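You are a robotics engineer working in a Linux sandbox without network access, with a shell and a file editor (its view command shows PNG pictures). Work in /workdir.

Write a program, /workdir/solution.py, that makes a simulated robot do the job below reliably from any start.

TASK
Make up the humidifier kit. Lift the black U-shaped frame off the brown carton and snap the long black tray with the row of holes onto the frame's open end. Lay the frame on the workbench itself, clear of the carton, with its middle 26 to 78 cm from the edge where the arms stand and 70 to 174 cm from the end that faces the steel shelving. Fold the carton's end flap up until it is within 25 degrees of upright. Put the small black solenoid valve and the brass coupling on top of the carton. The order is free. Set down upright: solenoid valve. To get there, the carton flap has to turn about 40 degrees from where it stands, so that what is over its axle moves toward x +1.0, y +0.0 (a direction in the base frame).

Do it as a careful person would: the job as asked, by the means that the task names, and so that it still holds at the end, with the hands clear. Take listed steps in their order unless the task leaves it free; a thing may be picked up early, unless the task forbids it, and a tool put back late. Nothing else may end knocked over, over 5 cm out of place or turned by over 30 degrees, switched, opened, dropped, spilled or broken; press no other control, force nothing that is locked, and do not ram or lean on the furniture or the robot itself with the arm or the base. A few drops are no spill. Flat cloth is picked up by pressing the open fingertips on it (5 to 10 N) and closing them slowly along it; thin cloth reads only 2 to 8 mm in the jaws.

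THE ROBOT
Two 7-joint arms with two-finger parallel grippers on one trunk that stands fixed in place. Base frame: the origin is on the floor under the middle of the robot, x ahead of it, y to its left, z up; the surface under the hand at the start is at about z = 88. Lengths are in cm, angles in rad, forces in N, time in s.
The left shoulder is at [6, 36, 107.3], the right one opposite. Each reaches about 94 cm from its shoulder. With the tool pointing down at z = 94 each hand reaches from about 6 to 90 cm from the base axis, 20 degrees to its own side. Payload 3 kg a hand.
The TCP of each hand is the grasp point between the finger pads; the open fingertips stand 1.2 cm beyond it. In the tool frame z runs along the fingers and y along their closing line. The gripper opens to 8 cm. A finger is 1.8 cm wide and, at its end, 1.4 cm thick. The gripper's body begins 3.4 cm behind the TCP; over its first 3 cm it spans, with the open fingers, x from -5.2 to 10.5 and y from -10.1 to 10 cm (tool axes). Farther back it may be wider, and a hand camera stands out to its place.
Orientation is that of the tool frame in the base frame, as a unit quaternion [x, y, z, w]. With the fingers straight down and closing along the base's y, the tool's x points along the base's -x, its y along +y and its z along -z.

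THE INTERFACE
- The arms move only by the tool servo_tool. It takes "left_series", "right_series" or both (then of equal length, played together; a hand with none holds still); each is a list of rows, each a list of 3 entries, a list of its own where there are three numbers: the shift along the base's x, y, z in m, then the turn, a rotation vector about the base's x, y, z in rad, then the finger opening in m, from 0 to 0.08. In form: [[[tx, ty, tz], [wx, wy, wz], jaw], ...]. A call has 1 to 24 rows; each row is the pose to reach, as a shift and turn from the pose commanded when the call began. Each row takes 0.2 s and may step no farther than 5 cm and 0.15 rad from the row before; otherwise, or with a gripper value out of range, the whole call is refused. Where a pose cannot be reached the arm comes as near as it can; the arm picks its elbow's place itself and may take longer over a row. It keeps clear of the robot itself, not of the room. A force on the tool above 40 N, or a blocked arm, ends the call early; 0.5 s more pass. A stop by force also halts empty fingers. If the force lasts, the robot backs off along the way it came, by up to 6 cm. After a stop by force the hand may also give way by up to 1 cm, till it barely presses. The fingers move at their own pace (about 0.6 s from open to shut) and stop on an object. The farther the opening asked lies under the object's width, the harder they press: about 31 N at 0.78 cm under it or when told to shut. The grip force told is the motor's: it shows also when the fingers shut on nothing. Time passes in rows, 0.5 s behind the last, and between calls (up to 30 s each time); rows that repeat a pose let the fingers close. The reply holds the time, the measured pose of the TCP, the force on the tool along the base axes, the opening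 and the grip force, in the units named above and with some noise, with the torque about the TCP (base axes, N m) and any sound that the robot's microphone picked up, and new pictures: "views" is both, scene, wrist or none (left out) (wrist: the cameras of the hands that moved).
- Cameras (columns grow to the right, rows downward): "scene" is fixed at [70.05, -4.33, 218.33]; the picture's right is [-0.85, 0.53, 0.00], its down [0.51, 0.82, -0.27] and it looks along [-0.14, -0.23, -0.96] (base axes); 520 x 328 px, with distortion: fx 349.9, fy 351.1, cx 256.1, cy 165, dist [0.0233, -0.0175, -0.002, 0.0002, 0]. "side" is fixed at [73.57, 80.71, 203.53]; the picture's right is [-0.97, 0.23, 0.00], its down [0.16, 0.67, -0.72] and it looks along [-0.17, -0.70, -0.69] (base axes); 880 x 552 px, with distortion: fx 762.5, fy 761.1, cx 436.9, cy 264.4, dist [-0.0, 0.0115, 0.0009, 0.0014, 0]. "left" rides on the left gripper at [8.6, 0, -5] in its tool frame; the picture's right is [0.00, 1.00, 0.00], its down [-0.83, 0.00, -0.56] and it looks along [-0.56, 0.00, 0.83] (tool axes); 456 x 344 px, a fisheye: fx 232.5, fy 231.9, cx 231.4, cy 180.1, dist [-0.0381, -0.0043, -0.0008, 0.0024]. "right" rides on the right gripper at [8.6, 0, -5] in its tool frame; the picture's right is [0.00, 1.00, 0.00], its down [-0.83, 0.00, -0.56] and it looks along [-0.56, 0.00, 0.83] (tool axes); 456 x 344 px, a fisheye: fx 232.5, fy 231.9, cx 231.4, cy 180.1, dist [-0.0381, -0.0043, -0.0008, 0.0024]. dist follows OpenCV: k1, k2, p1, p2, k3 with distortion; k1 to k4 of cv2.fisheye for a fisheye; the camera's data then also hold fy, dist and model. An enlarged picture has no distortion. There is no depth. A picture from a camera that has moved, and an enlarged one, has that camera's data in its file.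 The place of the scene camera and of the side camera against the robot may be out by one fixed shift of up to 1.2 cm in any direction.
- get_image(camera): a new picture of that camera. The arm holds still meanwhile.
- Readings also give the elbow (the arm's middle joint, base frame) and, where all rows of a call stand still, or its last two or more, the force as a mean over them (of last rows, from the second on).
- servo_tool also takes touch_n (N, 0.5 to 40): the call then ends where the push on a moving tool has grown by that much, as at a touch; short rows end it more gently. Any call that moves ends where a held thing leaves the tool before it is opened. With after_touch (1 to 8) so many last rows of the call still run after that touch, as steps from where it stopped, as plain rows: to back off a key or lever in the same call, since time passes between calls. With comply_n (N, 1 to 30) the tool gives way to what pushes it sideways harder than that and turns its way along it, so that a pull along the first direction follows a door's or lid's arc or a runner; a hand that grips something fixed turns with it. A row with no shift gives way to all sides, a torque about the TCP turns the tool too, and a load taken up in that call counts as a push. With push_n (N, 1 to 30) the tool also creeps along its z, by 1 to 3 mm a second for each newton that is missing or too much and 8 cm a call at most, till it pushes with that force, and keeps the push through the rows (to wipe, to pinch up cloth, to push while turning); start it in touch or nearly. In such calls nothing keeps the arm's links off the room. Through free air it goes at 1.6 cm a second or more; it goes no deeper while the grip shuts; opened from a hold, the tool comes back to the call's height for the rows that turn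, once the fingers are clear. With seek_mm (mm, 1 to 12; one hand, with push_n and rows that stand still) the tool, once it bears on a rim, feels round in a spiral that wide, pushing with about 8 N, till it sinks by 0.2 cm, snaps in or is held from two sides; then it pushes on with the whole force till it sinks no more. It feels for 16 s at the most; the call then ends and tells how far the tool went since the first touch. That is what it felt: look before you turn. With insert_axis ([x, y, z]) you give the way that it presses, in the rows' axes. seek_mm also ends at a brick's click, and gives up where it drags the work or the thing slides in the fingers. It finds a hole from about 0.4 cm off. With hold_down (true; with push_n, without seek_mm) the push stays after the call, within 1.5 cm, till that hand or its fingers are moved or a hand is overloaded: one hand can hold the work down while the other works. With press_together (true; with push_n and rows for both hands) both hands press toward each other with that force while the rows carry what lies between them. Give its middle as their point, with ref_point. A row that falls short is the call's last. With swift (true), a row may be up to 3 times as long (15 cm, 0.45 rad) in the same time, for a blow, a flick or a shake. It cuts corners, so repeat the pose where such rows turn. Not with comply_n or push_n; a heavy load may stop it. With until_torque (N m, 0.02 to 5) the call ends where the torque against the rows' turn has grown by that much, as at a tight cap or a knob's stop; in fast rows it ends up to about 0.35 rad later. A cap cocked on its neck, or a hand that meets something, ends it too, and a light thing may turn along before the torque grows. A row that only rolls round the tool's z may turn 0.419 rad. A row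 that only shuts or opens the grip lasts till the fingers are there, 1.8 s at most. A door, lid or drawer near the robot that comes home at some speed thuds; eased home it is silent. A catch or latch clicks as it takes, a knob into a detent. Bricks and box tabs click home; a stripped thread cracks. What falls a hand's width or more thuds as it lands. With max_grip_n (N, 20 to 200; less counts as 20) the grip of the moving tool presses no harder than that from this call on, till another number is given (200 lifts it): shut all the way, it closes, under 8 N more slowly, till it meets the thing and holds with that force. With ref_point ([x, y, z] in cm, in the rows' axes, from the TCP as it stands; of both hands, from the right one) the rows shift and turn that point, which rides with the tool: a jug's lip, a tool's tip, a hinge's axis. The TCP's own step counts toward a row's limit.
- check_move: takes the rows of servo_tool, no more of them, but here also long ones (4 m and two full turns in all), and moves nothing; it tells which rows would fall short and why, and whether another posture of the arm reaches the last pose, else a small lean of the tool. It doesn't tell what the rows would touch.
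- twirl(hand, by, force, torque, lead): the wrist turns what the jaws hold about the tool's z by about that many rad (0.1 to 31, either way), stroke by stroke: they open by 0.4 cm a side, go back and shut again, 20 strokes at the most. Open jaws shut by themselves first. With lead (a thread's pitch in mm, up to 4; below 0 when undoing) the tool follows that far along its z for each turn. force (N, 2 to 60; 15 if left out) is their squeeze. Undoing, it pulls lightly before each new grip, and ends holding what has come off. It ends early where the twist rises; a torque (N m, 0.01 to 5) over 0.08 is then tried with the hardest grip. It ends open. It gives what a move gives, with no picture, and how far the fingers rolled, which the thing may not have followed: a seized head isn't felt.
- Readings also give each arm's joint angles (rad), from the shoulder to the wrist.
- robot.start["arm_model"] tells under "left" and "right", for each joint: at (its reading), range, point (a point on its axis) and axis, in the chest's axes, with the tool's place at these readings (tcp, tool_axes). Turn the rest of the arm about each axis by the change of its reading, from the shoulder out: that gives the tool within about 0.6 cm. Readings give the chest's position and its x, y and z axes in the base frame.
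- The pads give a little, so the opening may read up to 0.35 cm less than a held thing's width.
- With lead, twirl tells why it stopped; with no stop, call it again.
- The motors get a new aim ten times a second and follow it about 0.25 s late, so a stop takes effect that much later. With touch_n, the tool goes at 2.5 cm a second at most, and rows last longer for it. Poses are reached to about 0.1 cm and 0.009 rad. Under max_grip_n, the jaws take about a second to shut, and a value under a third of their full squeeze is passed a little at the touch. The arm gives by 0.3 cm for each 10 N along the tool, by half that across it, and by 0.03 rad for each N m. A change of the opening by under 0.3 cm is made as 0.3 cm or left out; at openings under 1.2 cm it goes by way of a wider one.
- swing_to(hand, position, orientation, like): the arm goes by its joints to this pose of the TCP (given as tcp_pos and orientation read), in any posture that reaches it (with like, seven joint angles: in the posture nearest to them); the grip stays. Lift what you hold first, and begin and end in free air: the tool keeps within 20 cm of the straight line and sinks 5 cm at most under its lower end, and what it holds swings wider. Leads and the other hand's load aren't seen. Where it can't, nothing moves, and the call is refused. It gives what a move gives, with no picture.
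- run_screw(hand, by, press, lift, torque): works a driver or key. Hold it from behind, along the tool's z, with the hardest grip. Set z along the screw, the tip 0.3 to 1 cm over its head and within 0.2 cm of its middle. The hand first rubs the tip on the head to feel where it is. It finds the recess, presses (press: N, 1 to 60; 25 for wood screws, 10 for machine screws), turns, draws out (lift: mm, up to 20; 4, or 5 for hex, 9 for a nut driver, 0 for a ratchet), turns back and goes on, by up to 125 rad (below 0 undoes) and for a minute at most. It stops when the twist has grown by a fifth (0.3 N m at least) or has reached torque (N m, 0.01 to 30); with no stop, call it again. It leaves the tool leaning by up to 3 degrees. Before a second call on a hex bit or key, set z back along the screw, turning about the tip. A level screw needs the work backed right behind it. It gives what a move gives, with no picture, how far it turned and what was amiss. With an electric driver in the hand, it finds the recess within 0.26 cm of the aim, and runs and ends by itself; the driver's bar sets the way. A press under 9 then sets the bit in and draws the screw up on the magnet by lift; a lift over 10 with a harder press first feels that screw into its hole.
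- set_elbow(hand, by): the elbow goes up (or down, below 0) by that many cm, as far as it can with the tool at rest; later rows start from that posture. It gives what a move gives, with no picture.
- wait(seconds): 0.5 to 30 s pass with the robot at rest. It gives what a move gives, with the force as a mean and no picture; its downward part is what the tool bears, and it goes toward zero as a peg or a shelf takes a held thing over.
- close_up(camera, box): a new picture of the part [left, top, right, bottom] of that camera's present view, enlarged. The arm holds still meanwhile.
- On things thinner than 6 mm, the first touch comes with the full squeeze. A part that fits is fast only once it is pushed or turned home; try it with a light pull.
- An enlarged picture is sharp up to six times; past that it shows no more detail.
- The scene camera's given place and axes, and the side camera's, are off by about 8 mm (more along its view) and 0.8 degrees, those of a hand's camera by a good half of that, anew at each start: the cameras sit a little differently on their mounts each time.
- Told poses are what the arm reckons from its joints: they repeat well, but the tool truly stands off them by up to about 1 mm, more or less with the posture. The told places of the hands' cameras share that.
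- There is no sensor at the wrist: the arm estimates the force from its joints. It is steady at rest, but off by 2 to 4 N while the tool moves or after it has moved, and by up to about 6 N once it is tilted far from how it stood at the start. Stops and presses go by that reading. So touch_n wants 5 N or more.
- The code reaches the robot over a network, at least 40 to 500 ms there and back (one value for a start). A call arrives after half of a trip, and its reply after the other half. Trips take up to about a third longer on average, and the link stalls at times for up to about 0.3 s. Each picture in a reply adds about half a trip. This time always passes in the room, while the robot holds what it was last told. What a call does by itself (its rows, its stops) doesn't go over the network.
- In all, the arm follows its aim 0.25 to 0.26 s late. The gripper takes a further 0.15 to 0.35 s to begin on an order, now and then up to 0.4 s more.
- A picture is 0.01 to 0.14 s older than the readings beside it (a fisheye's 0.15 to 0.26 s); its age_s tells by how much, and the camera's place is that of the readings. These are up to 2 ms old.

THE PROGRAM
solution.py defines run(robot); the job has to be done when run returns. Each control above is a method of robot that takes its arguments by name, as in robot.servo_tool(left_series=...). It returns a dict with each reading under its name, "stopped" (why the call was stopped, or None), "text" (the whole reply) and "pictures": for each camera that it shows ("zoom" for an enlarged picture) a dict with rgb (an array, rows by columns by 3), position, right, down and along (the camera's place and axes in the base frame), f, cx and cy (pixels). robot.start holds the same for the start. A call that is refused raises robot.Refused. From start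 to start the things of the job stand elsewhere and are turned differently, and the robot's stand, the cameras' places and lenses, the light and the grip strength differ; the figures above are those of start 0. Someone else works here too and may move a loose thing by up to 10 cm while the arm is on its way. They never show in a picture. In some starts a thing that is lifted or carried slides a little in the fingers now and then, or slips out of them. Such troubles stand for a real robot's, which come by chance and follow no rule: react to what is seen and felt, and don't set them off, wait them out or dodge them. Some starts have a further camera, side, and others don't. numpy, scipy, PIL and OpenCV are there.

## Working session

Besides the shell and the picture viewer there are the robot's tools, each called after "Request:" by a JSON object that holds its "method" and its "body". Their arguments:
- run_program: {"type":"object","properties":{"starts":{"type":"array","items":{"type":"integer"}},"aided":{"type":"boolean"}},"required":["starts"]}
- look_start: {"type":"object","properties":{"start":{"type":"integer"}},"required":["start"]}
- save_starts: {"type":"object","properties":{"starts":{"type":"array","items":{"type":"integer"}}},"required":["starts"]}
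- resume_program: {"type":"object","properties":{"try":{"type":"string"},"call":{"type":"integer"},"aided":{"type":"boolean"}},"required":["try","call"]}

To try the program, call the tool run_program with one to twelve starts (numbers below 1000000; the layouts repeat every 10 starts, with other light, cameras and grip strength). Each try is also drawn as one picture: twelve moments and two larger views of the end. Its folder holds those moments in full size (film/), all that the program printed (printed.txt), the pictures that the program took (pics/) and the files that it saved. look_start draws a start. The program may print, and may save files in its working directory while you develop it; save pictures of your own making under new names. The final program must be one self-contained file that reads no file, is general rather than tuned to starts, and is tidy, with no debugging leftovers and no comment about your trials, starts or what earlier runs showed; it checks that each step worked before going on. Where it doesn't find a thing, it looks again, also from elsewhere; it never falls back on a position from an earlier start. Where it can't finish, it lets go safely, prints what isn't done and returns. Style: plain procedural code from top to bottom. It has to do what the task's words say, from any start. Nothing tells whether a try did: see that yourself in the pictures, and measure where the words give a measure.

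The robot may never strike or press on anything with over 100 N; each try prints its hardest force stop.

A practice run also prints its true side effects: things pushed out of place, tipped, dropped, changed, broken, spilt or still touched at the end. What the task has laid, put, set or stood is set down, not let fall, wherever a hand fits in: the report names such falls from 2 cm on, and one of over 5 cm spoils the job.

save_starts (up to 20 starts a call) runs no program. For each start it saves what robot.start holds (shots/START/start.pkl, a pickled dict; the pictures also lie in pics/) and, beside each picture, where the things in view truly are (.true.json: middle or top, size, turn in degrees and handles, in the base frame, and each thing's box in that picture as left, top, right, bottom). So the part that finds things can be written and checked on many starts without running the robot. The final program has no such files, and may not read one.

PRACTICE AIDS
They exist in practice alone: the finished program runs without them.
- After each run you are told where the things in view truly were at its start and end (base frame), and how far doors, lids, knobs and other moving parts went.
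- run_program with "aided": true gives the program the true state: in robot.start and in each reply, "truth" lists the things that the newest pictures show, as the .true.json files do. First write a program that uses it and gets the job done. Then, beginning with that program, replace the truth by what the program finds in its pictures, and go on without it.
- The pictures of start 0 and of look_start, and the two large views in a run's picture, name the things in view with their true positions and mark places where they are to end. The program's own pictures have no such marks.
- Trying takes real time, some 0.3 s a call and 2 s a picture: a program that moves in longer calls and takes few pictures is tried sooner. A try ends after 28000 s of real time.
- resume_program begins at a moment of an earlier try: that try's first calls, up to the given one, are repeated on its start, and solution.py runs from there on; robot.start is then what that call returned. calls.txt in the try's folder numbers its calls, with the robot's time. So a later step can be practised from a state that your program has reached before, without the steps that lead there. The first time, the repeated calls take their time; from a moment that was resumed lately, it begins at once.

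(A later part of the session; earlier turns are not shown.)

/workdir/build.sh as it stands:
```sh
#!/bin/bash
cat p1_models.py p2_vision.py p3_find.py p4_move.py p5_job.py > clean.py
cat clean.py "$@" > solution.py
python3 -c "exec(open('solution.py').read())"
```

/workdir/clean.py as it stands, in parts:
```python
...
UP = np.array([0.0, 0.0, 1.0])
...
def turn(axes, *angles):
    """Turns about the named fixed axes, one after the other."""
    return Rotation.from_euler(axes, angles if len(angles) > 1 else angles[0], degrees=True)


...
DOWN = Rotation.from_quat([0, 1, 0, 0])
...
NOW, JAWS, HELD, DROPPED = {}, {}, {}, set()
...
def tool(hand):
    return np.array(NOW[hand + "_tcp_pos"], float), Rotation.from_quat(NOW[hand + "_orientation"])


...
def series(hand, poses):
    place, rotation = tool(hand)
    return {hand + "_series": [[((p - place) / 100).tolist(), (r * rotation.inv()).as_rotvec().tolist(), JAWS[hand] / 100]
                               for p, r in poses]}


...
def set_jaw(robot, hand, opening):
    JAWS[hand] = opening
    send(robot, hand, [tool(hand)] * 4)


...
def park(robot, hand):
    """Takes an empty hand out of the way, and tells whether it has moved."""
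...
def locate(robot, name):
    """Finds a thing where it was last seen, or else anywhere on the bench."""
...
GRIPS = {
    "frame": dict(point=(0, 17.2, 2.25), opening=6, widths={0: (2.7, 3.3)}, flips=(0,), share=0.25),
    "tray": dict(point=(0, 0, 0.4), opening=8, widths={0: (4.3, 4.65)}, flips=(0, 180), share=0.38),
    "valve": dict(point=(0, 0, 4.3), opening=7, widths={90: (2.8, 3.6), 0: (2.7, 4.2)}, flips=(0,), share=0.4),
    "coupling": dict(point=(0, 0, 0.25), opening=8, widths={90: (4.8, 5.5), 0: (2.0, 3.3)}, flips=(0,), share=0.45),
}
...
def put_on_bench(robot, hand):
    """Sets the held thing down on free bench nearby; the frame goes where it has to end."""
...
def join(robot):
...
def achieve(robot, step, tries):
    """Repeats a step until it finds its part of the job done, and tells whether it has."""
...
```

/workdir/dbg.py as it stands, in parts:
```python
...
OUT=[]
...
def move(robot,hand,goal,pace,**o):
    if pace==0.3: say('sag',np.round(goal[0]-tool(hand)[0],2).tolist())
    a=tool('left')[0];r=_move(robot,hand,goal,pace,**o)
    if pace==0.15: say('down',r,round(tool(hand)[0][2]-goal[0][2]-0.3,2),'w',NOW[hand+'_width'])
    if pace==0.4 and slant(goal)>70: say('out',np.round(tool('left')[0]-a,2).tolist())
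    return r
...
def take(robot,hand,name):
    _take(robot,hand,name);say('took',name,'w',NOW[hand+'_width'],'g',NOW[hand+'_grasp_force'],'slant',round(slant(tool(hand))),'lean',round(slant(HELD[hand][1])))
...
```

View /workdir/v/t.png

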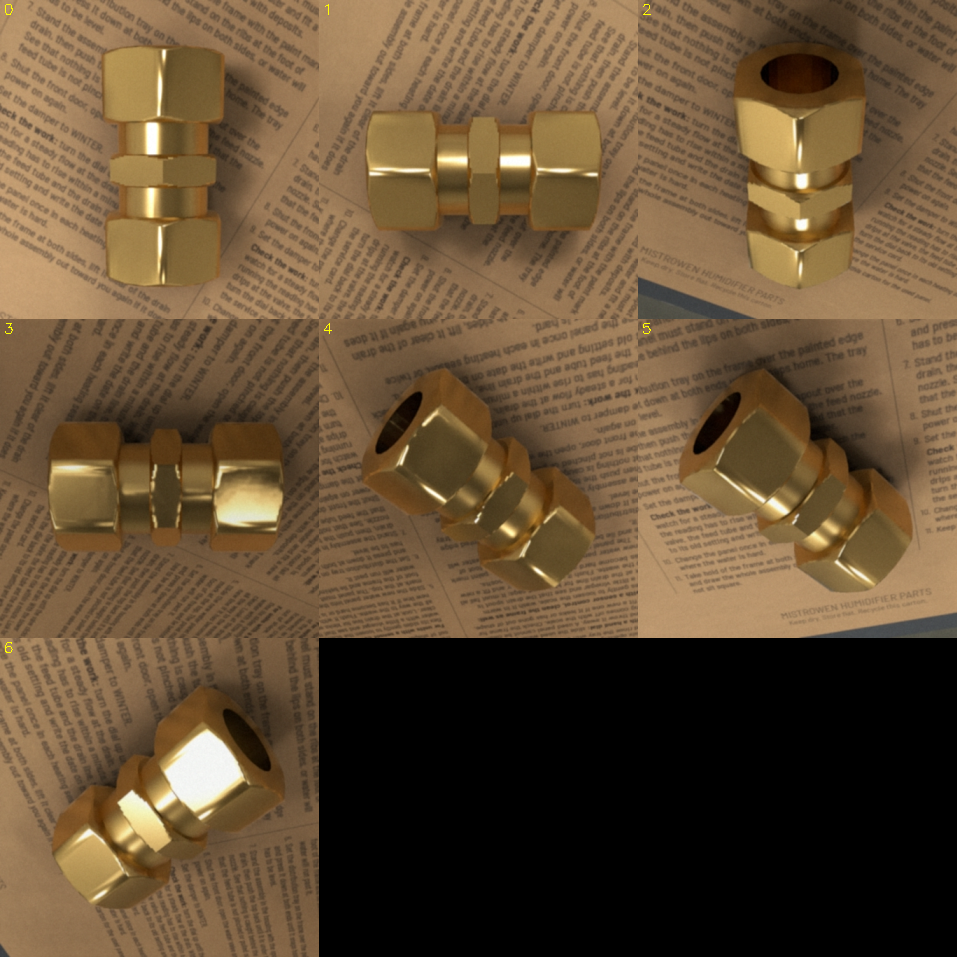

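```bash
cd /workdir && cat > e24.py <<'E'

def tell(*a): __import__('sys').stdout.write(' '.join(map(str,a))+'\n')
def _run(robot):
    NOW.update(robot.start);JAWS.update(left=8,right=8)
    achieve(robot,get_bearings,3)
    def away(robot):
        locate(robot,'frame');take(robot,'left','frame');park(robot,'right');put_on_bench(robot,'left');return True
    achieve(robot,away,3)
    achieve(robot,put_coupling,8)
    lines=''.join(OUT).split('\n')
    tell(' '.join(('w'+l.split(' w ')[1].split()[0] if 'took coupling' in l else 'SLIP' if 'coupling slipped' in l else 't'+l.split(' t')[-1].split()[0] if 'rec coupling 13 True' in l else '') for l in lines).split())
    OUT[:]=[l.replace('Setback','setback') for l in OUT]
E
cat > vB.py <<'E'
GRIPS["coupling"]["widths"]={0: (2.0, 3.3), 90: (4.8, 5.5)}
E
./build.sh dbg.py e24.py vB.py
```

```text
(no output)
```

Request:
{"method": "run_program", "body": {"starts": [13,31,35,37,40,42,44,54,55,57,61,68], "aided": true}}

```text
start 13: the program ran to its end; ended at 238 s after 127 calls; force stops 0; side effects: none; picture: runs/056_start13/film.png
truly, at the start (base frame, cm): new pad frame middle [48.0, -4.8, 95.8], turned 180.0 degrees; grey workbench top [77.0, -35.0, 88.0], turned -90.0 degrees; carton flap middle [26.1, -2.0, 89.7], turned to 45.0 degrees (shut 0.0, open 170.0); brass coupling middle [67.1, -66.9, 89.4], turned -112.0 degrees; water panel carton middle [45.1, -2.0, 90.5], turned 0.0 degrees; solenoid valve middle [73.9, -29.3, 90.9], turned 8.0 degrees; clean distribution tray middle [50.0, -35.0, 90.5], turned 0.0 degrees; tuck tongue middle [25.1, -2.0, 91.9], turned to -0.0 degrees (shut 0.0, open 95.0)
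truly, at the end (base frame, cm): new pad frame middle [79.8, -3.9, 90.8], turned 180.0 degrees; grey workbench top [77.0, -35.0, 88.0], turned -90.0 degrees; carton flap middle [26.1, -2.0, 89.7], turned to 44.7 degrees (shut 0.0, open 170.0); brass coupling middle [39.8, -7.1, 94.4], turned 30.0 degrees; water panel carton middle [45.1, -2.0, 90.5], turned 0.0 degrees; solenoid valve middle [73.9, -29.3, 90.9], turned 8.0 degrees; tuck tongue middle [25.1, -2.0, 91.9], turned to -0.0 degrees (shut 0.0, open 95.0); clean distribution tray middle [50.0, -35.0, 90.5], turned 0.0 degrees; ink pad middle [60.4, 48.5, 88.6], turned -90.0 degrees; rubber stamp middle [64.0, 60.0, 91.9], turned -86.0 degrees; cleaning cloth middle [40.5, 70.4, 88.3], its own corners [[26.1, 83.5, 88.3], [27.5, 56.7, 88.6], [54.7, 57.8, 88.1], [54.0, 84.4, 88.3]], 96% lying open; ink pad lid middle [67.8, 48.5, 88.2], turned to 180.0 degrees (shut 0.0, open 180.0)
truly, parts that move: carton flap turns from 0 (shut) to 170 (open) degrees: 45 at the start, 44.7 to 45 on the way, 44.7 at the end; tuck tongue turns from 0 (shut) to 95 (open) degrees: -0 at the start, -0 to -0 on the way, -0 at the end; ink pad lid turns from 0 (shut) to 180 (open) degrees: 180 at the start, 180 to 180 on the way, 180 at the end; parcel scale tare button slides from 0 (shut) to 2 (open) mm: -0 at the start, -0 to -0 on the way, -0 at the end; spray bottle trigger turns from 0 (shut) to 20 (open) degrees: -0 at the start, -0 to -0 on the way, -0 at the end; power switch turns from 0 (shut) to 70 (open) degrees: 0 at the start, 0 to 0 on the way, 0 at the end; water valve lever turns from 0 (shut) to 90 (open) degrees: 0 at the start, 0 to 0 on the way, 0 at the end; blower switch turns from 0 (shut) to 70 (open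) degrees: 0 at the start, 0 to 0 on the way, 0 at the end
['t0', 'w2.15', 't0']

start 31: the program ran to its end; ended at 210 s after 127 calls; force stops 0; side effects: none; picture: runs/056_start31/film.png
truly, at the start (base frame, cm): new pad frame middle [48.0, -4.8, 95.8], turned 180.0 degrees; grey workbench top [77.0, -35.0, 88.0], turned -90.0 degrees; carton flap middle [26.1, -2.0, 89.7], turned to 45.0 degrees (shut 0.0, open 170.0); brass coupling middle [68.6, -58.8, 89.4], turned -162.0 degrees; water panel carton middle [45.1, -2.0, 90.5], turned 0.0 degrees; solenoid valve middle [74.4, -32.6, 90.9], turned -81.0 degrees; clean distribution tray middle [50.0, -35.0, 90.5], turned 0.0 degrees
truly, at the end (base frame, cm): new pad frame middle [80.3, -3.6, 90.8], turned -179.0 degrees; grey workbench top [77.0, -35.0, 88.0], turned -90.0 degrees; carton flap middle [26.1, -2.0, 89.7], turned to 44.9 degrees (shut 0.0, open 170.0); brass coupling middle [39.7, -6.9, 94.4], turned -150.0 degrees; water panel carton middle [45.1, -2.0, 90.5], turned 0.0 degrees; solenoid valve middle [74.4, -32.6, 90.9], turned -81.0 degrees; tuck tongue middle [25.1, -2.0, 91.9], turned to -0.0 degrees (shut 0.0, open 95.0); clean distribution tray middle [50.0, -35.0, 90.5], turned 0.0 degrees; ink pad middle [60.4, 48.5, 88.6], turned -90.0 degrees; rubber stamp middle [64.0, 60.0, 91.9], turned -86.0 degrees; cleaning cloth middle [40.5, 70.4, 88.3], its own corners [[26.1, 83.5, 88.3], [27.5, 56.7, 88.6], [54.7, 57.8, 88.1], [54.0, 84.4, 88.3]], 96% lying open; ink pad lid middle [67.8, 48.5, 88.2], turned to 180.0 degrees (shut 0.0, open 180.0)
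truly, parts that move: carton flap turns from 0 (shut) to 170 (open) degrees: 45 at the start, 44.9 to 45 on the way, 44.9 at the end; ink pad lid turns from 0 (shut) to 180 (open) degrees: 180 at the start, 180 to 180 on the way, 180 at the end; tuck tongue turns from 0 (shut) to 95 (open) degrees: -0 at the start, -0 to -0 on the way, -0 at the end; spray bottle trigger turns from 0 (shut) to 20 (open) degrees: -0 at the start, -0 to -0 on the way, -0 at the end; power switch turns from 0 (shut) to 70 (open) degrees: 0 at the start, 0 to 0 on the way, 0 at the end; humidity dial turns from 0 (shut) to 270 (open) degrees: 0 at the start, 0 to 0 on the way, 0 at the end; water valve lever turns from 0 (shut) to 90 (open) degrees: 0 at the start, 0 to 0 on the way, 0 at the end
['t0', 'w2.14', 't0']

start 35: the program ran to its end; ended at 276 s after 150 calls; force stops 0; side effects: none; picture: runs/056_start35/film.png
truly, at the start (base frame, cm): new pad frame middle [48.0, 5.2, 95.8], turned 180.0 degrees; grey workbench top [77.0, -25.0, 88.0], turned -90.0 degrees; carton flap middle [26.1, 8.0, 89.7], turned to 45.0 degrees (shut 0.0, open 170.0); brass coupling middle [41.2, -72.7, 89.4], turned -113.0 degrees; water panel carton middle [45.1, 8.0, 90.5], turned 0.0 degrees; solenoid valve middle [51.7, -34.1, 90.9], turned 6.0 degrees; clean distribution tray middle [50.0, -25.0, 90.5], turned 0.0 degrees; tuck tongue middle [25.1, 8.0, 91.9], turned to -0.0 degrees (shut 0.0, open 95.0)
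truly, at the end (base frame, cm): new pad frame middle [79.8, 5.7, 90.8], turned -180.0 degrees; grey workbench top [77.0, -25.0, 88.0], turned -90.0 degrees; carton flap middle [26.1, 8.0, 89.7], turned to 44.6 degrees (shut 0.0, open 170.0); brass coupling middle [39.9, 2.8, 94.4], turned 60.0 degrees; water panel carton middle [45.1, 8.0, 90.5], turned 0.0 degrees; solenoid valve middle [51.7, -34.1, 90.9], turned 6.0 degrees; tuck tongue middle [25.1, 8.0, 91.9], turned to -0.0 degrees (shut 0.0, open 95.0); clean distribution tray middle [50.0, -25.0, 90.5], turned 0.0 degrees; ink pad middle [60.4, 58.5, 88.6], turned -90.0 degrees
truly, parts that move: carton flap turns from 0 (shut) to 170 (open) degrees: 45 at the start, 44.6 to 45 on the way, 44.6 at the end; tuck tongue turns from 0 (shut) to 95 (open) degrees: -0 at the start, -0 to -0 on the way, -0 at the end; power switch turns from 0 (shut) to 70 (open) degrees: 0 at the start, 0 to 0 on the way, 0 at the end; ink pad lid turns from 0 (shut) to 180 (open) degrees: 180 at the start, 180 to 180 on the way, 180 at the end; parcel scale tare button slides from 0 (shut) to 2 (open) mm: -0 at the start, -0 to -0 on the way, -0 at the end; spray bottle trigger turns from 0 (shut) to 20 (open) degrees: -0 at the start, -0 to -0 on the way, -0 at the end; humidity dial turns from 0 (shut) to 270 (open) degrees: 0 at the start, 0 to 0 on the way, 0 at the end; blower switch turns from 0 (shut) to 70 (open) degrees: 0 at the start, 0 to 0 on the way, 0 at the end
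['t0', 'SLIP', 't0', 'w2.95', 't0']

start 37: the program ran to its end; ended at 206 s after 125 calls; force stops 0; side effects: none; picture: runs/056_start37/film.png
truly, at the start (base frame, cm): new pad frame middle [48.0, 0.2, 95.8], turned 180.0 degrees; grey workbench top [77.0, -30.0, 88.0], turned -90.0 degrees; carton flap middle [26.1, 3.0, 89.7], turned to 45.0 degrees (shut 0.0, open 170.0); brass coupling middle [38.7, -70.0, 89.4], turned 134.0 degrees; water panel carton middle [45.1, 3.0, 90.5], turned 0.0 degrees; solenoid valve middle [52.9, -51.2, 90.9], turned -148.0 degrees; clean distribution tray middle [50.0, -30.0, 90.5], turned 0.0 degrees; tuck tongue middle [25.1, 3.0, 91.9], turned to -0.0 degrees (shut 0.0, open 95.0)
truly, at the end (base frame, cm): new pad frame middle [80.1, 1.2, 90.8], turned -180.0 degrees; grey workbench top [77.0, -30.0, 88.0], turned -90.0 degrees; carton flap middle [26.1, 3.0, 89.7], turned to 44.5 degrees (shut 0.0, open 170.0); brass coupling middle [40.0, -1.8, 94.4], turned -120.0 degrees; water panel carton middle [45.1, 3.0, 90.5], turned 0.0 degrees; solenoid valve middle [52.9, -51.2, 90.9], turned -148.0 degrees; tuck tongue middle [25.1, 3.0, 91.9], turned to -0.0 degrees (shut 0.0, open 95.0); clean distribution tray middle [50.0, -30.0, 90.5], turned 0.0 degrees; ink pad middle [60.4, 53.5, 88.6], turned -90.0 degrees; rubber stamp middle [64.0, 65.0, 91.9], turned -86.0 degrees; ink pad lid middle [67.8, 53.5, 88.2], turned to 180.0 degrees (shut 0.0, open 180.0)
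truly, parts that move: carton flap turns from 0 (shut) to 170 (open) degrees: 45 at the start, 44.5 to 45 on the way, 44.5 at the end; tuck tongue turns from 0 (shut) to 95 (open) degrees: -0 at the start, -0 to -0 on the way, -0 at the end; ink pad lid turns from 0 (shut) to 180 (open) degrees: 180 at the start, 180 to 180 on the way, 180 at the end; spray bottle trigger turns from 0 (shut) to 20 (open) degrees: -0 at the start, -0 to -0 on the way, -0 at the end; power switch turns from 0 (shut) to 70 (open) degrees: 0 at the start, 0 to 0 on the way, 0 at the end; humidity dial turns from 0 (shut) to 270 (open) degrees: 0 at the start, 0 to 0 on the way, 0 at the end; blower switch turns from 0 (shut) to 70 (open) degrees: 0 at the start, 0 to 0 on the way, 0 at the end; water valve lever turns from 0 (shut) to 90 (open) degrees: 0 at the start, 0 to 0 on the way, 0 at the end
['t0', 'w2.15', 't0']

start 40: the program ran to its end; ended at 270 s after 156 calls; force stops 0; side effects: none; picture: runs/056_start40/film.png
truly, at the start (base frame, cm): new pad frame middle [53.0, -4.8, 95.8], turned 180.0 degrees; grey workbench top [82.0, -35.0, 88.0], turned -90.0 degrees; carton flap middle [31.1, -2.0, 89.7], turned to 45.0 degrees (shut 0.0, open 170.0); brass coupling middle [67.0, -82.8, 89.4], turned 117.0 degrees; water panel carton middle [50.1, -2.0, 90.5], turned 0.0 degrees; solenoid valve middle [78.6, -31.0, 90.9], turned 80.0 degrees; clean distribution tray middle [55.0, -35.0, 90.5], turned 0.0 degrees; tuck tongue middle [30.1, -2.0, 91.9], turned to -0.0 degrees (shut 0.0, open 95.0)
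truly, at the end (base frame, cm): new pad frame middle [84.8, 3.9, 90.8], turned 179.0 degrees; grey workbench top [82.0, -35.0, 88.0], turned -90.0 degrees; carton flap middle [31.1, -2.0, 89.7], turned to 44.9 degrees (shut 0.0, open 170.0); brass coupling middle [45.2, -6.8, 94.4], turned -150.0 degrees; water panel carton middle [50.1, -2.0, 90.5], turned 0.0 degrees; solenoid valve middle [78.6, -31.0, 90.9], turned 80.0 degrees; tuck tongue middle [30.1, -2.0, 91.9], turned to -0.0 degrees (shut 0.0, open 95.0); clean distribution tray middle [55.0, -35.0, 90.5], turned 0.0 degrees; ink pad middle [65.4, 48.5, 88.6], turned -90.0 degrees; cleaning cloth middle [45.5, 70.4, 88.3], its own corners [[31.1, 83.5, 88.3], [32.5, 56.7, 88.6], [59.7, 57.8, 88.1], [59.0, 84.4, 88.3]], 96% lying open
truly, parts that move: carton flap turns from 0 (shut) to 170 (open) degrees: 45 at the start, 44.9 to 45 on the way, 44.9 at the end; tuck tongue turns from 0 (shut) to 95 (open) degrees: -0 at the start, -0 to -0 on the way, -0 at the end; ink pad lid turns from 0 (shut) to 180 (open) degrees: 180 at the start, 180 to 180 on the way, 180 at the end; parcel scale tare button slides from 0 (shut) to 2 (open) mm: -0 at the start, -0 to -0 on the way, -0 at the end; spray bottle trigger turns from 0 (shut) to 20 (open) degrees: -0 at the start, -0 to -0 on the way, -0 at the end; power switch turns from 0 (shut) to 70 (open) degrees: 0 at the start, 0 to 0 on the way, 0 at the end; humidity dial turns from 0 (shut) to 270 (open) degrees: 0 at the start, 0 to 0 on the way, 0 at the end; water valve lever turns from 0 (shut) to 90 (open) degrees: 0 at the start, 0 to 0 on the way, 0 at the end
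['t0', 'w2.16', 'SLIP', 't0', 'w2.16', 't0']

start 42: the program ran to its end; ended at 203 s after 126 calls; force stops 0; side effects: none; picture: runs/056_start42/film.png
truly, at the start (base frame, cm): new pad frame middle [48.0, -4.8, 95.8], turned 180.0 degrees; grey workbench top [77.0, -35.0, 88.0], turned -90.0 degrees; carton flap middle [26.1, -2.0, 89.7], turned to 45.0 degrees (shut 0.0, open 170.0); brass coupling middle [36.0, -64.9, 89.4], turned -34.0 degrees; water panel carton middle [45.1, -2.0, 90.5], turned 0.0 degrees; solenoid valve middle [54.9, -47.7, 90.9], turned -19.0 degrees; clean distribution tray middle [50.0, -35.0, 90.5], turned 0.0 degrees; tuck tongue middle [25.1, -2.0, 91.9], turned to -0.0 degrees (shut 0.0, open 95.0)
truly, at the end (base frame, cm): new pad frame middle [79.7, -4.0, 90.8], turned 180.0 degrees; grey workbench top [77.0, -35.0, 88.0], turned -90.0 degrees; carton flap middle [26.1, -2.0, 89.7], turned to 44.7 degrees (shut 0.0, open 170.0); brass coupling middle [39.9, -6.9, 94.4], turned 30.0 degrees; water panel carton middle [45.1, -2.0, 90.5], turned 0.0 degrees; solenoid valve middle [54.9, -47.7, 90.9], turned -19.0 degrees; tuck tongue middle [25.1, -2.0, 91.9], turned to -0.0 degrees (shut 0.0, open 95.0); clean distribution tray middle [50.0, -35.0, 90.5], turned 0.0 degrees; ink pad middle [60.4, 48.5, 88.6], turned -90.0 degrees; rubber stamp middle [64.0, 60.0, 91.9], turned -86.0 degrees; cleaning cloth middle [40.5, 70.4, 88.3], its own corners [[26.1, 83.5, 88.3], [27.5, 56.7, 88.6], [54.7, 57.8, 88.1], [54.0, 84.4, 88.3]], 96% lying open; ink pad lid middle [67.8, 48.5, 88.2], turned to 180.0 degrees (shut 0.0, open 180.0)
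truly, parts that move: carton flap turns from 0 (shut) to 170 (open) degrees: 45 at the start, 44.7 to 45 on the way, 44.7 at the end; tuck tongue turns from 0 (shut) to 95 (open) degrees: -0 at the start, -0 to -0 on the way, -0 at the end; ink pad lid turns from 0 (shut) to 180 (open) degrees: 180 at the start, 180 to 180 on the way, 180 at the end; parcel scale tare button slides from 0 (shut) to 2 (open) mm: -0 at the start, -0 to -0 on the way, -0 at the end; spray bottle trigger turns from 0 (shut) to 20 (open) degrees: -0 at the start, -0 to -0 on the way, -0 at the end; power switch turns from 0 (shut) to 70 (open) degrees: 0 at the start, 0 to 0 on the way, 0 at the end; humidity dial turns from 0 (shut) to 270 (open) degrees: 0 at the start, 0 to 0 on the way, 0 at the end; water valve lever turns from 0 (shut) to 90 (open) degrees: 0 at the start, 0 to 0 on the way, 0 at the end
['t0', 'w2.17', 't0']

start 44: the program ran to its end; ended at 257 s after 153 calls; force stops 0; side effects: pipe coupling tipped; picture: runs/056_start44/film.png
truly, at the start (base frame, cm): new pad frame middle [53.0, -4.8, 95.8], turned 180.0 degrees; grey workbench top [82.0, -35.0, 88.0], turned -90.0 degrees; carton flap middle [31.1, -2.0, 89.7], turned to 45.0 degrees (shut 0.0, open 170.0); brass coupling middle [32.8, -55.9, 89.4], turned 145.0 degrees; water panel carton middle [50.1, -2.0, 90.5], turned 0.0 degrees; solenoid valve middle [79.4, -55.5, 90.9], turned -49.0 degrees; clean distribution tray middle [55.0, -35.0, 90.5], turned 0.0 degrees; ink pad middle [65.4, 48.5, 88.6], turned -90.0 degrees; ink pad lid middle [72.8, 48.5, 88.2], turned to 180.0 degrees (shut 0.0, open 180.0)
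truly, at the end (base frame, cm): new pad frame middle [84.7, 8.0, 90.8], turned 180.0 degrees; grey workbench top [82.0, -35.0, 88.0], turned -90.0 degrees; carton flap middle [31.1, -2.0, 89.7], turned to 44.3 degrees (shut 0.0, open 170.0); brass coupling middle [45.2, -7.1, 94.4], turned -60.0 degrees; water panel carton middle [50.1, -2.0, 90.5], turned 0.0 degrees; solenoid valve middle [79.4, -55.5, 90.9], turned -49.0 degrees; tuck tongue middle [30.1, -2.0, 92.0], turned to -0.0 degrees (shut 0.0, open 95.0); clean distribution tray middle [55.0, -35.0, 90.5], turned 0.0 degrees; ink pad middle [65.4, 48.5, 88.6], turned -90.0 degrees; cleaning cloth middle [45.5, 70.4, 88.3], its own corners [[31.1, 83.5, 88.3], [32.5, 56.7, 88.6], [59.7, 57.8, 88.1], [59.0, 84.4, 88.3]], 96% lying open
truly, parts that move: carton flap turns from 0 (shut) to 170 (open) degrees: 45 at the start, 44.3 to 45 on the way, 44.3 at the end; ink pad lid turns from 0 (shut) to 180 (open) degrees: 180 at the start, 180 to 180 on the way, 180 at the end; tuck tongue turns from 0 (shut) to 95 (open) degrees: -0 at the start, -0 to -0 on the way, -0 at the end; parcel scale tare button slides from 0 (shut) to 2 (open) mm: -0 at the start, -0 to -0 on the way, -0 at the end; spray bottle trigger turns from 0 (shut) to 20 (open) degrees: -0 at the start, -0 to -0 on the way, -0 at the end; power switch turns from 0 (shut) to 70 (open) degrees: 0 at the start, 0 to 0 on the way, 0 at the end; dial turns from 0 (shut) to 355 (open) degrees: 0 at the start, 0 to 0 on the way, 0 at the end
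['t0', 'w2.16', 'SLIP', 't180', 'w5.21', 't180']

start 54: the program ran to its end; ended at 200 s after 127 calls; force stops 0; side effects: none; picture: runs/056_start54/film.png
truly, at the start (base frame, cm): new pad frame middle [53.0, -4.8, 95.8], turned 180.0 degrees; grey workbench top [82.0, -35.0, 88.0], turned -90.0 degrees; carton flap middle [31.1, -2.0, 89.7], turned to 45.0 degrees (shut 0.0, open 170.0); brass coupling middle [32.8, -55.9, 89.4], turned 144.0 degrees; water panel carton middle [50.1, -2.0, 90.5], turned 0.0 degrees; solenoid valve middle [79.4, -55.6, 90.9], turned -49.0 degrees; clean distribution tray middle [55.0, -35.0, 90.5], turned 0.0 degrees; tuck tongue middle [30.1, -2.0, 91.9], turned to -0.0 degrees (shut 0.0, open 95.0)
truly, at the end (base frame, cm): new pad frame middle [87.2, 3.6, 90.8], turned -165.0 degrees; grey workbench top [82.0, -35.0, 88.0], turned -90.0 degrees; carton flap middle [31.1, -2.0, 89.7], turned to 44.4 degrees (shut 0.0, open 170.0); brass coupling middle [44.9, -7.1, 94.4], turned -150.0 degrees; water panel carton middle [50.1, -2.0, 90.5], turned 0.0 degrees; solenoid valve middle [79.4, -55.6, 90.9], turned -49.0 degrees; tuck tongue middle [30.1, -2.0, 91.9], turned to -0.0 degrees (shut 0.0, open 95.0); clean distribution tray middle [55.0, -35.0, 90.5], turned 0.0 degrees; ink pad middle [65.4, 48.5, 88.6], turned -90.0 degrees; cleaning cloth middle [45.6, 70.4, 88.3], its own corners [[31.2, 83.5, 88.3], [32.5, 56.7, 88.6], [59.7, 57.8, 88.1], [59.0, 84.4, 88.3]], 96% lying open
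truly, parts that move: carton flap turns from 0 (shut) to 170 (open) degrees: 45 at the start, 44.4 to 45 on the way, 44.4 at the end; tuck tongue turns from 0 (shut) to 95 (open) degrees: -0 at the start, -0 to -0 on the way, -0 at the end; ink pad lid turns from 0 (shut) to 180 (open) degrees: 180 at the start, 180 to 180 on the way, 180 at the end; parcel scale tare button slides from 0 (shut) to 2 (open) mm: -0 at the start, -0 to -0 on the way, -0 at the end; spray bottle trigger turns from 0 (shut) to 20 (open) degrees: -0 at the start, -0 to -0 on the way, -0 at the end; power switch turns from 0 (shut) to 70 (open) degrees: 0 at the start, 0 to 0 on the way, 0 at the end; humidity dial turns from 0 (shut) to 270 (open) degrees: 0 at the start, 0 to 0 on the way, 0 at the end
['t0', 'w2.15', 't0']

start 55: the program ran to its end; ended at 273 s after 152 calls; force stops 0; side effects: pipe coupling tipped; picture: runs/056_start55/film.png
truly, at the start (base frame, cm): new pad frame middle [48.0, 5.2, 95.8], turned 180.0 degrees; grey workbench top [77.0, -25.0, 88.0], turned -90.0 degrees; carton flap middle [26.1, 8.0, 89.7], turned to 45.0 degrees (shut 0.0, open 170.0); brass coupling middle [41.2, -72.7, 89.4], turned -113.0 degrees; water panel carton middle [45.1, 8.0, 90.5], turned 0.0 degrees; solenoid valve middle [51.7, -34.1, 90.9], turned 6.0 degrees; clean distribution tray middle [50.0, -25.0, 90.5], turned 0.0 degrees; tuck tongue middle [25.1, 8.0, 91.9], turned to -0.0 degrees (shut 0.0, open 95.0)
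truly, at the end (base frame, cm): new pad frame middle [79.5, 6.0, 90.8], turned -180.0 degrees; grey workbench top [77.0, -25.0, 88.0], turned -90.0 degrees; carton flap middle [26.1, 8.0, 89.7], turned to 44.7 degrees (shut 0.0, open 170.0); brass coupling middle [40.4, 3.2, 95.6], turned -5.0 degrees; water panel carton middle [45.1, 8.0, 90.5], turned 0.0 degrees; solenoid valve middle [51.7, -34.1, 90.9], turned 6.0 degrees; tuck tongue middle [25.1, 8.0, 91.9], turned to -0.0 degrees (shut 0.0, open 95.0); clean distribution tray middle [50.0, -25.0, 90.5], turned 0.0 degrees; ink pad middle [60.4, 58.5, 88.6], turned -90.0 degrees
truly, parts that move: carton flap turns from 0 (shut) to 170 (open) degrees: 45 at the start, 44.7 to 45 on the way, 44.7 at the end; tuck tongue turns from 0 (shut) to 95 (open) degrees: -0 at the start, -0 to -0 on the way, -0 at the end; power switch turns from 0 (shut) to 70 (open) degrees: 0 at the start, 0 to 0 on the way, 0 at the end; ink pad lid turns from 0 (shut) to 180 (open) degrees: 180 at the start, 180 to 180 on the way, 180 at the end; parcel scale tare button slides from 0 (shut) to 2 (open) mm: -0 at the start, -0 to -0 on the way, -0 at the end; spray bottle trigger turns from 0 (shut) to 20 (open) degrees: -0 at the start, -0 to -0 on the way, -0 at the end; humidity dial turns from 0 (shut) to 270 (open) degrees: 0 at the start, 0 to 0 on the way, 0 at the end; blower switch turns from 0 (shut) to 70 (open) degrees: 0 at the start, 0 to 0 on the way, 0 at the end
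['t0', 'w2.16', 'SLIP', 't90', 'w2.59', 't90']

start 57: the program ran to its end; ended at 257 s after 151 calls; force stops 0; side effects: pipe coupling tipped; picture: runs/056_start57/film.png
truly, at the start (base frame, cm): new pad frame middle [48.0, 0.2, 95.8], turned 180.0 degrees; grey workbench top [77.0, -30.0, 88.0], turned -90.0 degrees; carton flap middle [26.1, 3.0, 89.7], turned to 45.0 degrees (shut 0.0, open 170.0); brass coupling middle [38.7, -70.0, 89.4], turned 134.0 degrees; water panel carton middle [45.1, 3.0, 90.5], turned 0.0 degrees; solenoid valve middle [52.9, -51.2, 90.9], turned -148.0 degrees; clean distribution tray middle [50.0, -30.0, 90.5], turned 0.0 degrees
truly, at the end (base frame, cm): new pad frame middle [79.5, 3.6, 90.8], turned -180.0 degrees; grey workbench top [77.0, -30.0, 88.0], turned -90.0 degrees; carton flap middle [26.1, 3.0, 89.7], turned to 44.8 degrees (shut 0.0, open 170.0); brass coupling middle [40.3, -2.0, 94.3], turned -150.0 degrees; water panel carton middle [45.1, 3.0, 90.5], turned 0.0 degrees; solenoid valve middle [52.9, -51.2, 90.9], turned -148.0 degrees; tuck tongue middle [25.1, 3.0, 91.9], turned to -0.0 degrees (shut 0.0, open 95.0); clean distribution tray middle [50.0, -30.0, 90.5], turned 0.0 degrees; ink pad middle [60.4, 53.5, 88.6], turned -90.0 degrees; rubber stamp middle [64.0, 65.0, 91.9], turned -86.0 degrees; ink pad lid middle [67.8, 53.5, 88.2], turned to 180.0 degrees (shut 0.0, open 180.0)
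truly, parts that move: carton flap turns from 0 (shut) to 170 (open) degrees: 45 at the start, 44.8 to 45 on the way, 44.8 at the end; ink pad lid turns from 0 (shut) to 180 (open) degrees: 180 at the start, 180 to 180 on the way, 180 at the end; tuck tongue turns from 0 (shut) to 95 (open) degrees: -0 at the start, -0 to -0 on the way, -0 at the end; parcel scale tare button slides from 0 (shut) to 2 (open) mm: -0 at the start, -0 to -0 on the way, -0 at the end; spray bottle trigger turns from 0 (shut) to 20 (open) degrees: -0 at the start, -0 to -0 on the way, -0 at the end; power switch turns from 0 (shut) to 70 (open) degrees: 0 at the start, 0 to 0 on the way, 0 at the end; humidity dial turns from 0 (shut) to 270 (open) degrees: 0 at the start, 0 to 0 on the way, 0 at the end; blower switch turns from 0 (shut) to 70 (open) degrees: 0 at the start, 0 to 0 on the way, 0 at the end
['t0', 'w2.14', 'SLIP', 't61', 'w2.14', 't60']

start 61: the program ran to its end; ended at 233 s after 127 calls; force stops 0; side effects: none; picture: runs/056_start61/film.png
truly, at the start (base frame, cm): new pad frame middle [48.0, -4.8, 95.8], turned 180.0 degrees; grey workbench top [77.0, -35.0, 88.0], turned -90.0 degrees; carton flap middle [26.1, -2.0, 89.7], turned to 45.0 degrees (shut 0.0, open 170.0); brass coupling middle [68.6, -58.8, 89.4], turned -162.0 degrees; water panel carton middle [45.1, -2.0, 90.5], turned 0.0 degrees; solenoid valve middle [74.4, -32.6, 90.9], turned -81.0 degrees; clean distribution tray middle [50.0, -35.0, 90.5], turned 0.0 degrees; tuck tongue middle [25.1, -2.0, 91.9], turned to -0.0 degrees (shut 0.0, open 95.0)
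truly, at the end (base frame, cm): new pad frame middle [79.5, -4.0, 90.8], turned -180.0 degrees; grey workbench top [77.0, -35.0, 88.0], turned -90.0 degrees; carton flap middle [26.1, -2.0, 89.7], turned to 44.8 degrees (shut 0.0, open 170.0); brass coupling middle [39.9, -7.1, 94.4], turned -150.0 degrees; water panel carton middle [45.1, -2.0, 90.5], turned 0.0 degrees; solenoid valve middle [74.4, -32.6, 90.9], turned -81.0 degrees; tuck tongue middle [25.1, -2.0, 91.9], turned to -0.0 degrees (shut 0.0, open 95.0); clean distribution tray middle [50.0, -35.0, 90.5], turned 0.0 degrees; ink pad middle [60.4, 48.5, 88.6], turned -90.0 degrees; rubber stamp middle [64.0, 60.0, 91.9], turned -86.0 degrees; cleaning cloth middle [40.5, 70.4, 88.3], its own corners [[26.1, 83.5, 88.3], [27.5, 56.7, 88.6], [54.7, 57.8, 88.1], [54.0, 84.4, 88.3]], 96% lying open; ink pad lid middle [67.8, 48.5, 88.2], turned to 180.0 degrees (shut 0.0, open 180.0)
truly, parts that move: carton flap turns from 0 (shut) to 170 (open) degrees: 45 at the start, 44.8 to 45 on the way, 44.8 at the end; tuck tongue turns from 0 (shut) to 95 (open) degrees: -0 at the start, -0 to -0 on the way, -0 at the end; ink pad lid turns from 0 (shut) to 180 (open) degrees: 180 at the start, 180 to 180 on the way, 180 at the end; parcel scale tare button slides from 0 (shut) to 2 (open) mm: -0 at the start, -0 to -0 on the way, -0 at the end; spray bottle trigger turns from 0 (shut) to 20 (open) degrees: -0 at the start, -0 to -0 on the way, -0 at the end; power switch turns from 0 (shut) to 70 (open) degrees: 0 at the start, 0 to 0 on the way, 0 at the end; humidity dial turns from 0 (shut) to 270 (open) degrees: 0 at the start, 0 to 0 on the way, 0 at the end; water valve lever turns from 0 (shut) to 90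 (open) degrees: 0 at the start, 0 to 0 on the way, 0 at the end
['t0', 'w2.15', 't0']

start 68: the program ran to its end; ended at 219 s after 126 calls; force stops 0; side effects: none; picture: runs/056_start68/film.png
truly, at the start (base frame, cm): new pad frame middle [48.0, -4.8, 95.8], turned 180.0 degrees; grey workbench top [77.0, -35.0, 88.0], turned -90.0 degrees; carton flap middle [26.1, -2.0, 89.7], turned to 45.0 degrees (shut 0.0, open 170.0); brass coupling middle [30.4, -63.9, 89.4], turned 52.0 degrees; water panel carton middle [45.1, -2.0, 90.5], turned 0.0 degrees; solenoid valve middle [60.8, -58.8, 90.9], turned -179.0 degrees; clean distribution tray middle [50.0, -35.0, 90.5], turned 0.0 degrees
truly, at the end (base frame, cm): new pad frame middle [79.7, -4.0, 90.8], turned 179.0 degrees; grey workbench top [77.0, -35.0, 88.0], turned -90.0 degrees; carton flap middle [26.1, -2.0, 89.7], turned to 44.5 degrees (shut 0.0, open 170.0); brass coupling middle [39.9, -7.2, 94.4], turned -150.0 degrees; water panel carton middle [45.1, -2.0, 90.5], turned 0.0 degrees; solenoid valve middle [60.8, -58.8, 90.9], turned -179.0 degrees; tuck tongue middle [25.1, -2.0, 91.9], turned to -0.0 degrees (shut 0.0, open 95.0); clean distribution tray middle [50.0, -35.0, 90.5], turned 0.0 degrees; ink pad middle [60.4, 48.5, 88.6], turned -90.0 degrees; rubber stamp middle [64.0, 60.0, 91.9], turned -86.0 degrees; cleaning cloth middle [40.6, 70.4, 88.3], its own corners [[26.2, 83.5, 88.3], [27.5, 56.7, 88.6], [54.7, 57.8, 88.1], [54.0, 84.4, 88.3]], 96% lying open; ink pad lid middle [67.8, 48.5, 88.2], turned to 180.0 degrees (shut 0.0, open 180.0)
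truly, parts that move: carton flap turns from 0 (shut) to 170 (open) degrees: 45 at the start, 44.5 to 45 on the way, 44.5 at the end; ink pad lid turns from 0 (shut) to 180 (open) degrees: 180 at the start, 180 to 180 on the way, 180 at the end; tuck tongue turns from 0 (shut) to 95 (open) degrees: -0 at the start, -0 to -0 on the way, -0 at the end; spray bottle trigger turns from 0 (shut) to 20 (open) degrees: -0 at the start, -0 to -0 on the way, -0 at the end; power switch turns from 0 (shut) to 70 (open) degrees: 0 at the start, 0 to 0 on the way, 0 at the end; humidity dial turns from 0 (shut) to 270 (open) degrees: 0 at the start, 0 to 0 on the way, 0 at the end; water valve lever turns from 0 (shut) to 90 (open) degrees: 0 at the start, 0 to 0 on the way, 0 at the end
['t0', 'w2.14', 't0']
```

```bash
cd /workdir && for f in runs/056*/log.txt; do grep -H -B2 -A1 "coupling slipped" $f | cut -c1-190; done; diff <(sed -n '/^def route/,/^def unst/p' runs/028_start40/solution.py) <(sed -n '/^def route/,/^def unst/p' clean.py); grep -c slipped runs/028*/log.txt runs/030*/log.txt runs/029*/log.txt runs/041*/log.txt
```

```text
runs/056_start35/log.txt-[190|18|c100] hover coupling 0.89 [-0.16, -0.09, 0.0]  err[-0.09, -0.13, -0.1] y-113.0 t0
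runs/056_start35/log.txt-[198|18|c104] STOP right stopped in row 5 (right hand): the held thing left the tool; the commanded  [41.11, -72.82, 92.67]
runs/056_start35/log.txt:setback: the coupling slipped out of the hand.
runs/056_start35/log.txt-[220|21|c119] rec coupling 13 True 0.9 [41.05, -72.72, 89.3] [0.0, -0.0, 67.2] err[0.05, -0.02, -0.1] y-113.0 t0 0s
runs/056_start40/log.txt-[193|18|c110] took coupling w 2.16 g 35.9 slant 0 lean 0
runs/056_start40/log.txt-[196|18|c112] STOP right stopped in row 12 (right hand): the held thing left the tool; the commanded [47.13, -82.8, 92.81]
runs/056_start40/log.txt:setback: the coupling slipped out of the hand.
runs/056_start40/log.txt-[214|21|c125] rec coupling 13 True [0.93, 0.35, 0.33, 0.93] [51.91, -82.37, 89.3] [0.0, 0.0, 102.7] err[0.11, 0.03, -0.1] y103.0 t0 2s
runs/056_start44/log.txt-[185|18|c106] took coupling w 2.16 g 34.2 slant 0 lean 0
runs/056_start44/log.txt-[191|18|c110] STOP right stopped in row 14 (right hand): the held thing left the tool; the commanded [39.12, -30.75, 97.61]
runs/056_start44/log.txt:setback: the coupling slipped out of the hand.
runs/056_start44/log.txt-[208|21|c123] rec coupling 13 True [0.82, 0.5, 0.49, 0.83] [38.39, -32.57, 89.3] [0.0, 0.0, 99.3] err[-0.01, 0.03, -0.1] y-80.0 t180 2s
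runs/056_start55/log.txt-[194|18|c104] took coupling w 2.16 g 35.0 slant 0 lean 0
runs/056_start55/log.txt-[204|18|c109] STOP right stopped in row 8 (right hand): the held thing left the tool; the commanded  [40.21, -9.65, 97.7]
runs/056_start55/log.txt:setback: the coupling slipped out of the hand.
runs/056_start55/log.txt-[222|21|c122] rec coupling 13 True [0.94, 0.94, 0.35, 0.94] [41.77, -12.91, 90.55] [154.7, -90.0, 18.1] err[0.07, -0.01, -0.05] y-146.0 t90 2s
runs/056_start57/log.txt-[184|18|c104] took coupling w 2.14 g 37.3 slant 0 lean 0
runs/056_start57/log.txt-[190|18|c108] STOP right stopped in row 15 (right hand): the held thing left the tool; the commanded [39.37, -42.76, 95.19]
runs/056_start57/log.txt:setback: the coupling slipped out of the hand.
runs/056_start57/log.txt-[207|21|c121] rec coupling 13 True [0.91, 0.39, 0.38, 0.9] [38.41, -47.7, 89.3] [0.0, 0.0, 154.1] err[-0.09, -0.0, -0.0] y154.0 t61 2s
2c2,5
<     """Poses to the goal, over the straight line and clear of all things; None if there is no such way."""
---
>     """Poses to the goal, over the straight line and clear of all things; None if there is no such way.
> 
>     A load is carried low, so that it doesn't fall far if it slips.
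>     """
6c9
<     step, climb, lowest, margin = manner(name)
---
>     pace, lowest, margin = (2.2, 3.2, 3.0) if name else (3.3, 7.0, 1.9)
9c12
<         return min(headroom(solids, pose) + max(margin - lowest + 0.05, 0), elbowroom(solids, pose, things))
---
>         return min(headroom(solids, pose), elbowroom(solids, pose, things))
13c16
<         heights = np.arange(max(floor, min(start[0][2], goal[0][2]) if name else pose[0][2]), BENCH + 45, 0.4)
---
>         heights = np.arange(max(floor, min(start[0][2], goal[0][2]) if name else pose[0][2]), BENCH + 45, 0.7)
18c21
<     line = [start] + path(start, goal, step)
---
>     line = [start] + path(start, goal, pace)
22,24c25,27
<     heights = np.max(heights - climb * np.maximum(apart - 1, 0), axis=1)
<     over = thinned([raised(pose, z - pose[0][2]) for pose, z in zip(line, heights)], climb + 0.1)
<     legs = ((path(start, over[0], climb), room(start)), (over[1:], margin), (path(over[-1], goal, climb), room(goal)))
---
>     heights = np.max(heights - pace * np.maximum(apart - 1, 0), axis=1)
>     over = [raised(pose, z - pose[0][2]) for pose, z in zip(line, heights)]
>     legs = ((path(start, over[0], pace), room(start)), (over, margin), (path(over[-1], goal, pace), room(goal)))
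runs/028_start13/log.txt:0
runs/028_start31/log.txt:0
runs/028_start35/log.txt:0
runs/028_start37/log.txt:0
runs/028_start40/log.txt:0
runs/028_start42/log.txt:0
runs/028_start43/log.txt:0
runs/028_start44/log.txt:1
runs/030_start35/log.txt:3
runs/030_start37/log.txt:0
runs/030_start40/log.txt:2
runs/030_start42/log.txt:3
runs/030_start44/log.txt:0
runs/030_start54/log.txt:2
runs/030_start55/log.txt:2
runs/030_start57/log.txt:2
runs/030_start58/log.txt:0
runs/029_start50/log.txt:0
runs/029_start51/log.txt:0
runs/029_start52/log.txt:0
runs/029_start53/log.txt:0
runs/029_start54/log.txt:2
runs/029_start55/log.txt:2
runs/029_start56/log.txt:0
runs/029_start57/log.txt:1
runs/029_start58/log.txt:1
runs/029_start59/log.txt:0
runs/041_start60/log.txt:0
runs/041_start61/log.txt:4
runs/041_start62/log.txt:0
runs/041_start63/log.txt:1
runs/041_start64/log.txt:0
runs/041_start65/log.txt:0
runs/041_start66/log.txt:0
runs/041_start67/log.txt:0
runs/041_start68/log.txt:1
runs/041_start69/log.txt:0
```

```bash
cd /workdir && cat > e25.py <<'E'

def tell(*a): __import__('sys').stdout.write(' '.join(map(str,a))+'\n')
def _run(robot):
    NOW.update(robot.start);JAWS.update(left=8,right=8)
    home=np.array([55.,-68.,89.6]);res={}
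    def truth():
        NOW.update(robot.servo_tool(**series('right',[tool('right')]*2),views='wrist'))
        t=NOW['truth'];t=t['things'] if isinstance(t,dict) else t
        return next((o for o in t if o['name']=='brass coupling'),None)
    def mv(p,yaw,pace): move(robot,'right',(np.array(p,float),turn('z',yaw)*DOWN),pace)
    mv(home+20*UP,0,4);o=truth()
    for rep,h,v,way in itertools.product(range(3),(3.2,8),(0,3,6,11),(0,90)):
        if o is None or abs(o['tilt']-90)<20: break
        yaw=(o['yaw']+90+90+20)%180-90-20;c=np.array(o['centre'])+.25*UP
        mv(c+6*UP,yaw,4);mv(c,yaw,1.5);set_jaw(robot,'right',0);mv(c+1*UP,yaw,1)
        y2=-20+7*rep+v;d=turn('z',y2+90+way).apply([1,0,0]);s=home+h*UP-d*v*1.0
        mv(s-(h-1)*UP,y2,4);mv(s,y2,2)
        rows=[[(d*v*.2*(k+1)/100).tolist(),[0,0,0],0 if k<3 else .08] for k in range(9)]
        NOW.update(robot.servo_tool(right_series=rows));JAWS['right']=8
        mv(home+20*UP,0,4);n=truth()
        if n: res.setdefault((h,v,'along' if way==0 else 'across'),[]).append(f"{o['tilt']}>{n['tilt']}")
        o=n
    for k,r in res.items(): tell(k,sum(abs(int(a.split('>')[0])-int(a.split('>')[1]))>20 for a in r),'of',len(r))
E
./build.sh dbg.py e25.py
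```

```text
(no output)
```

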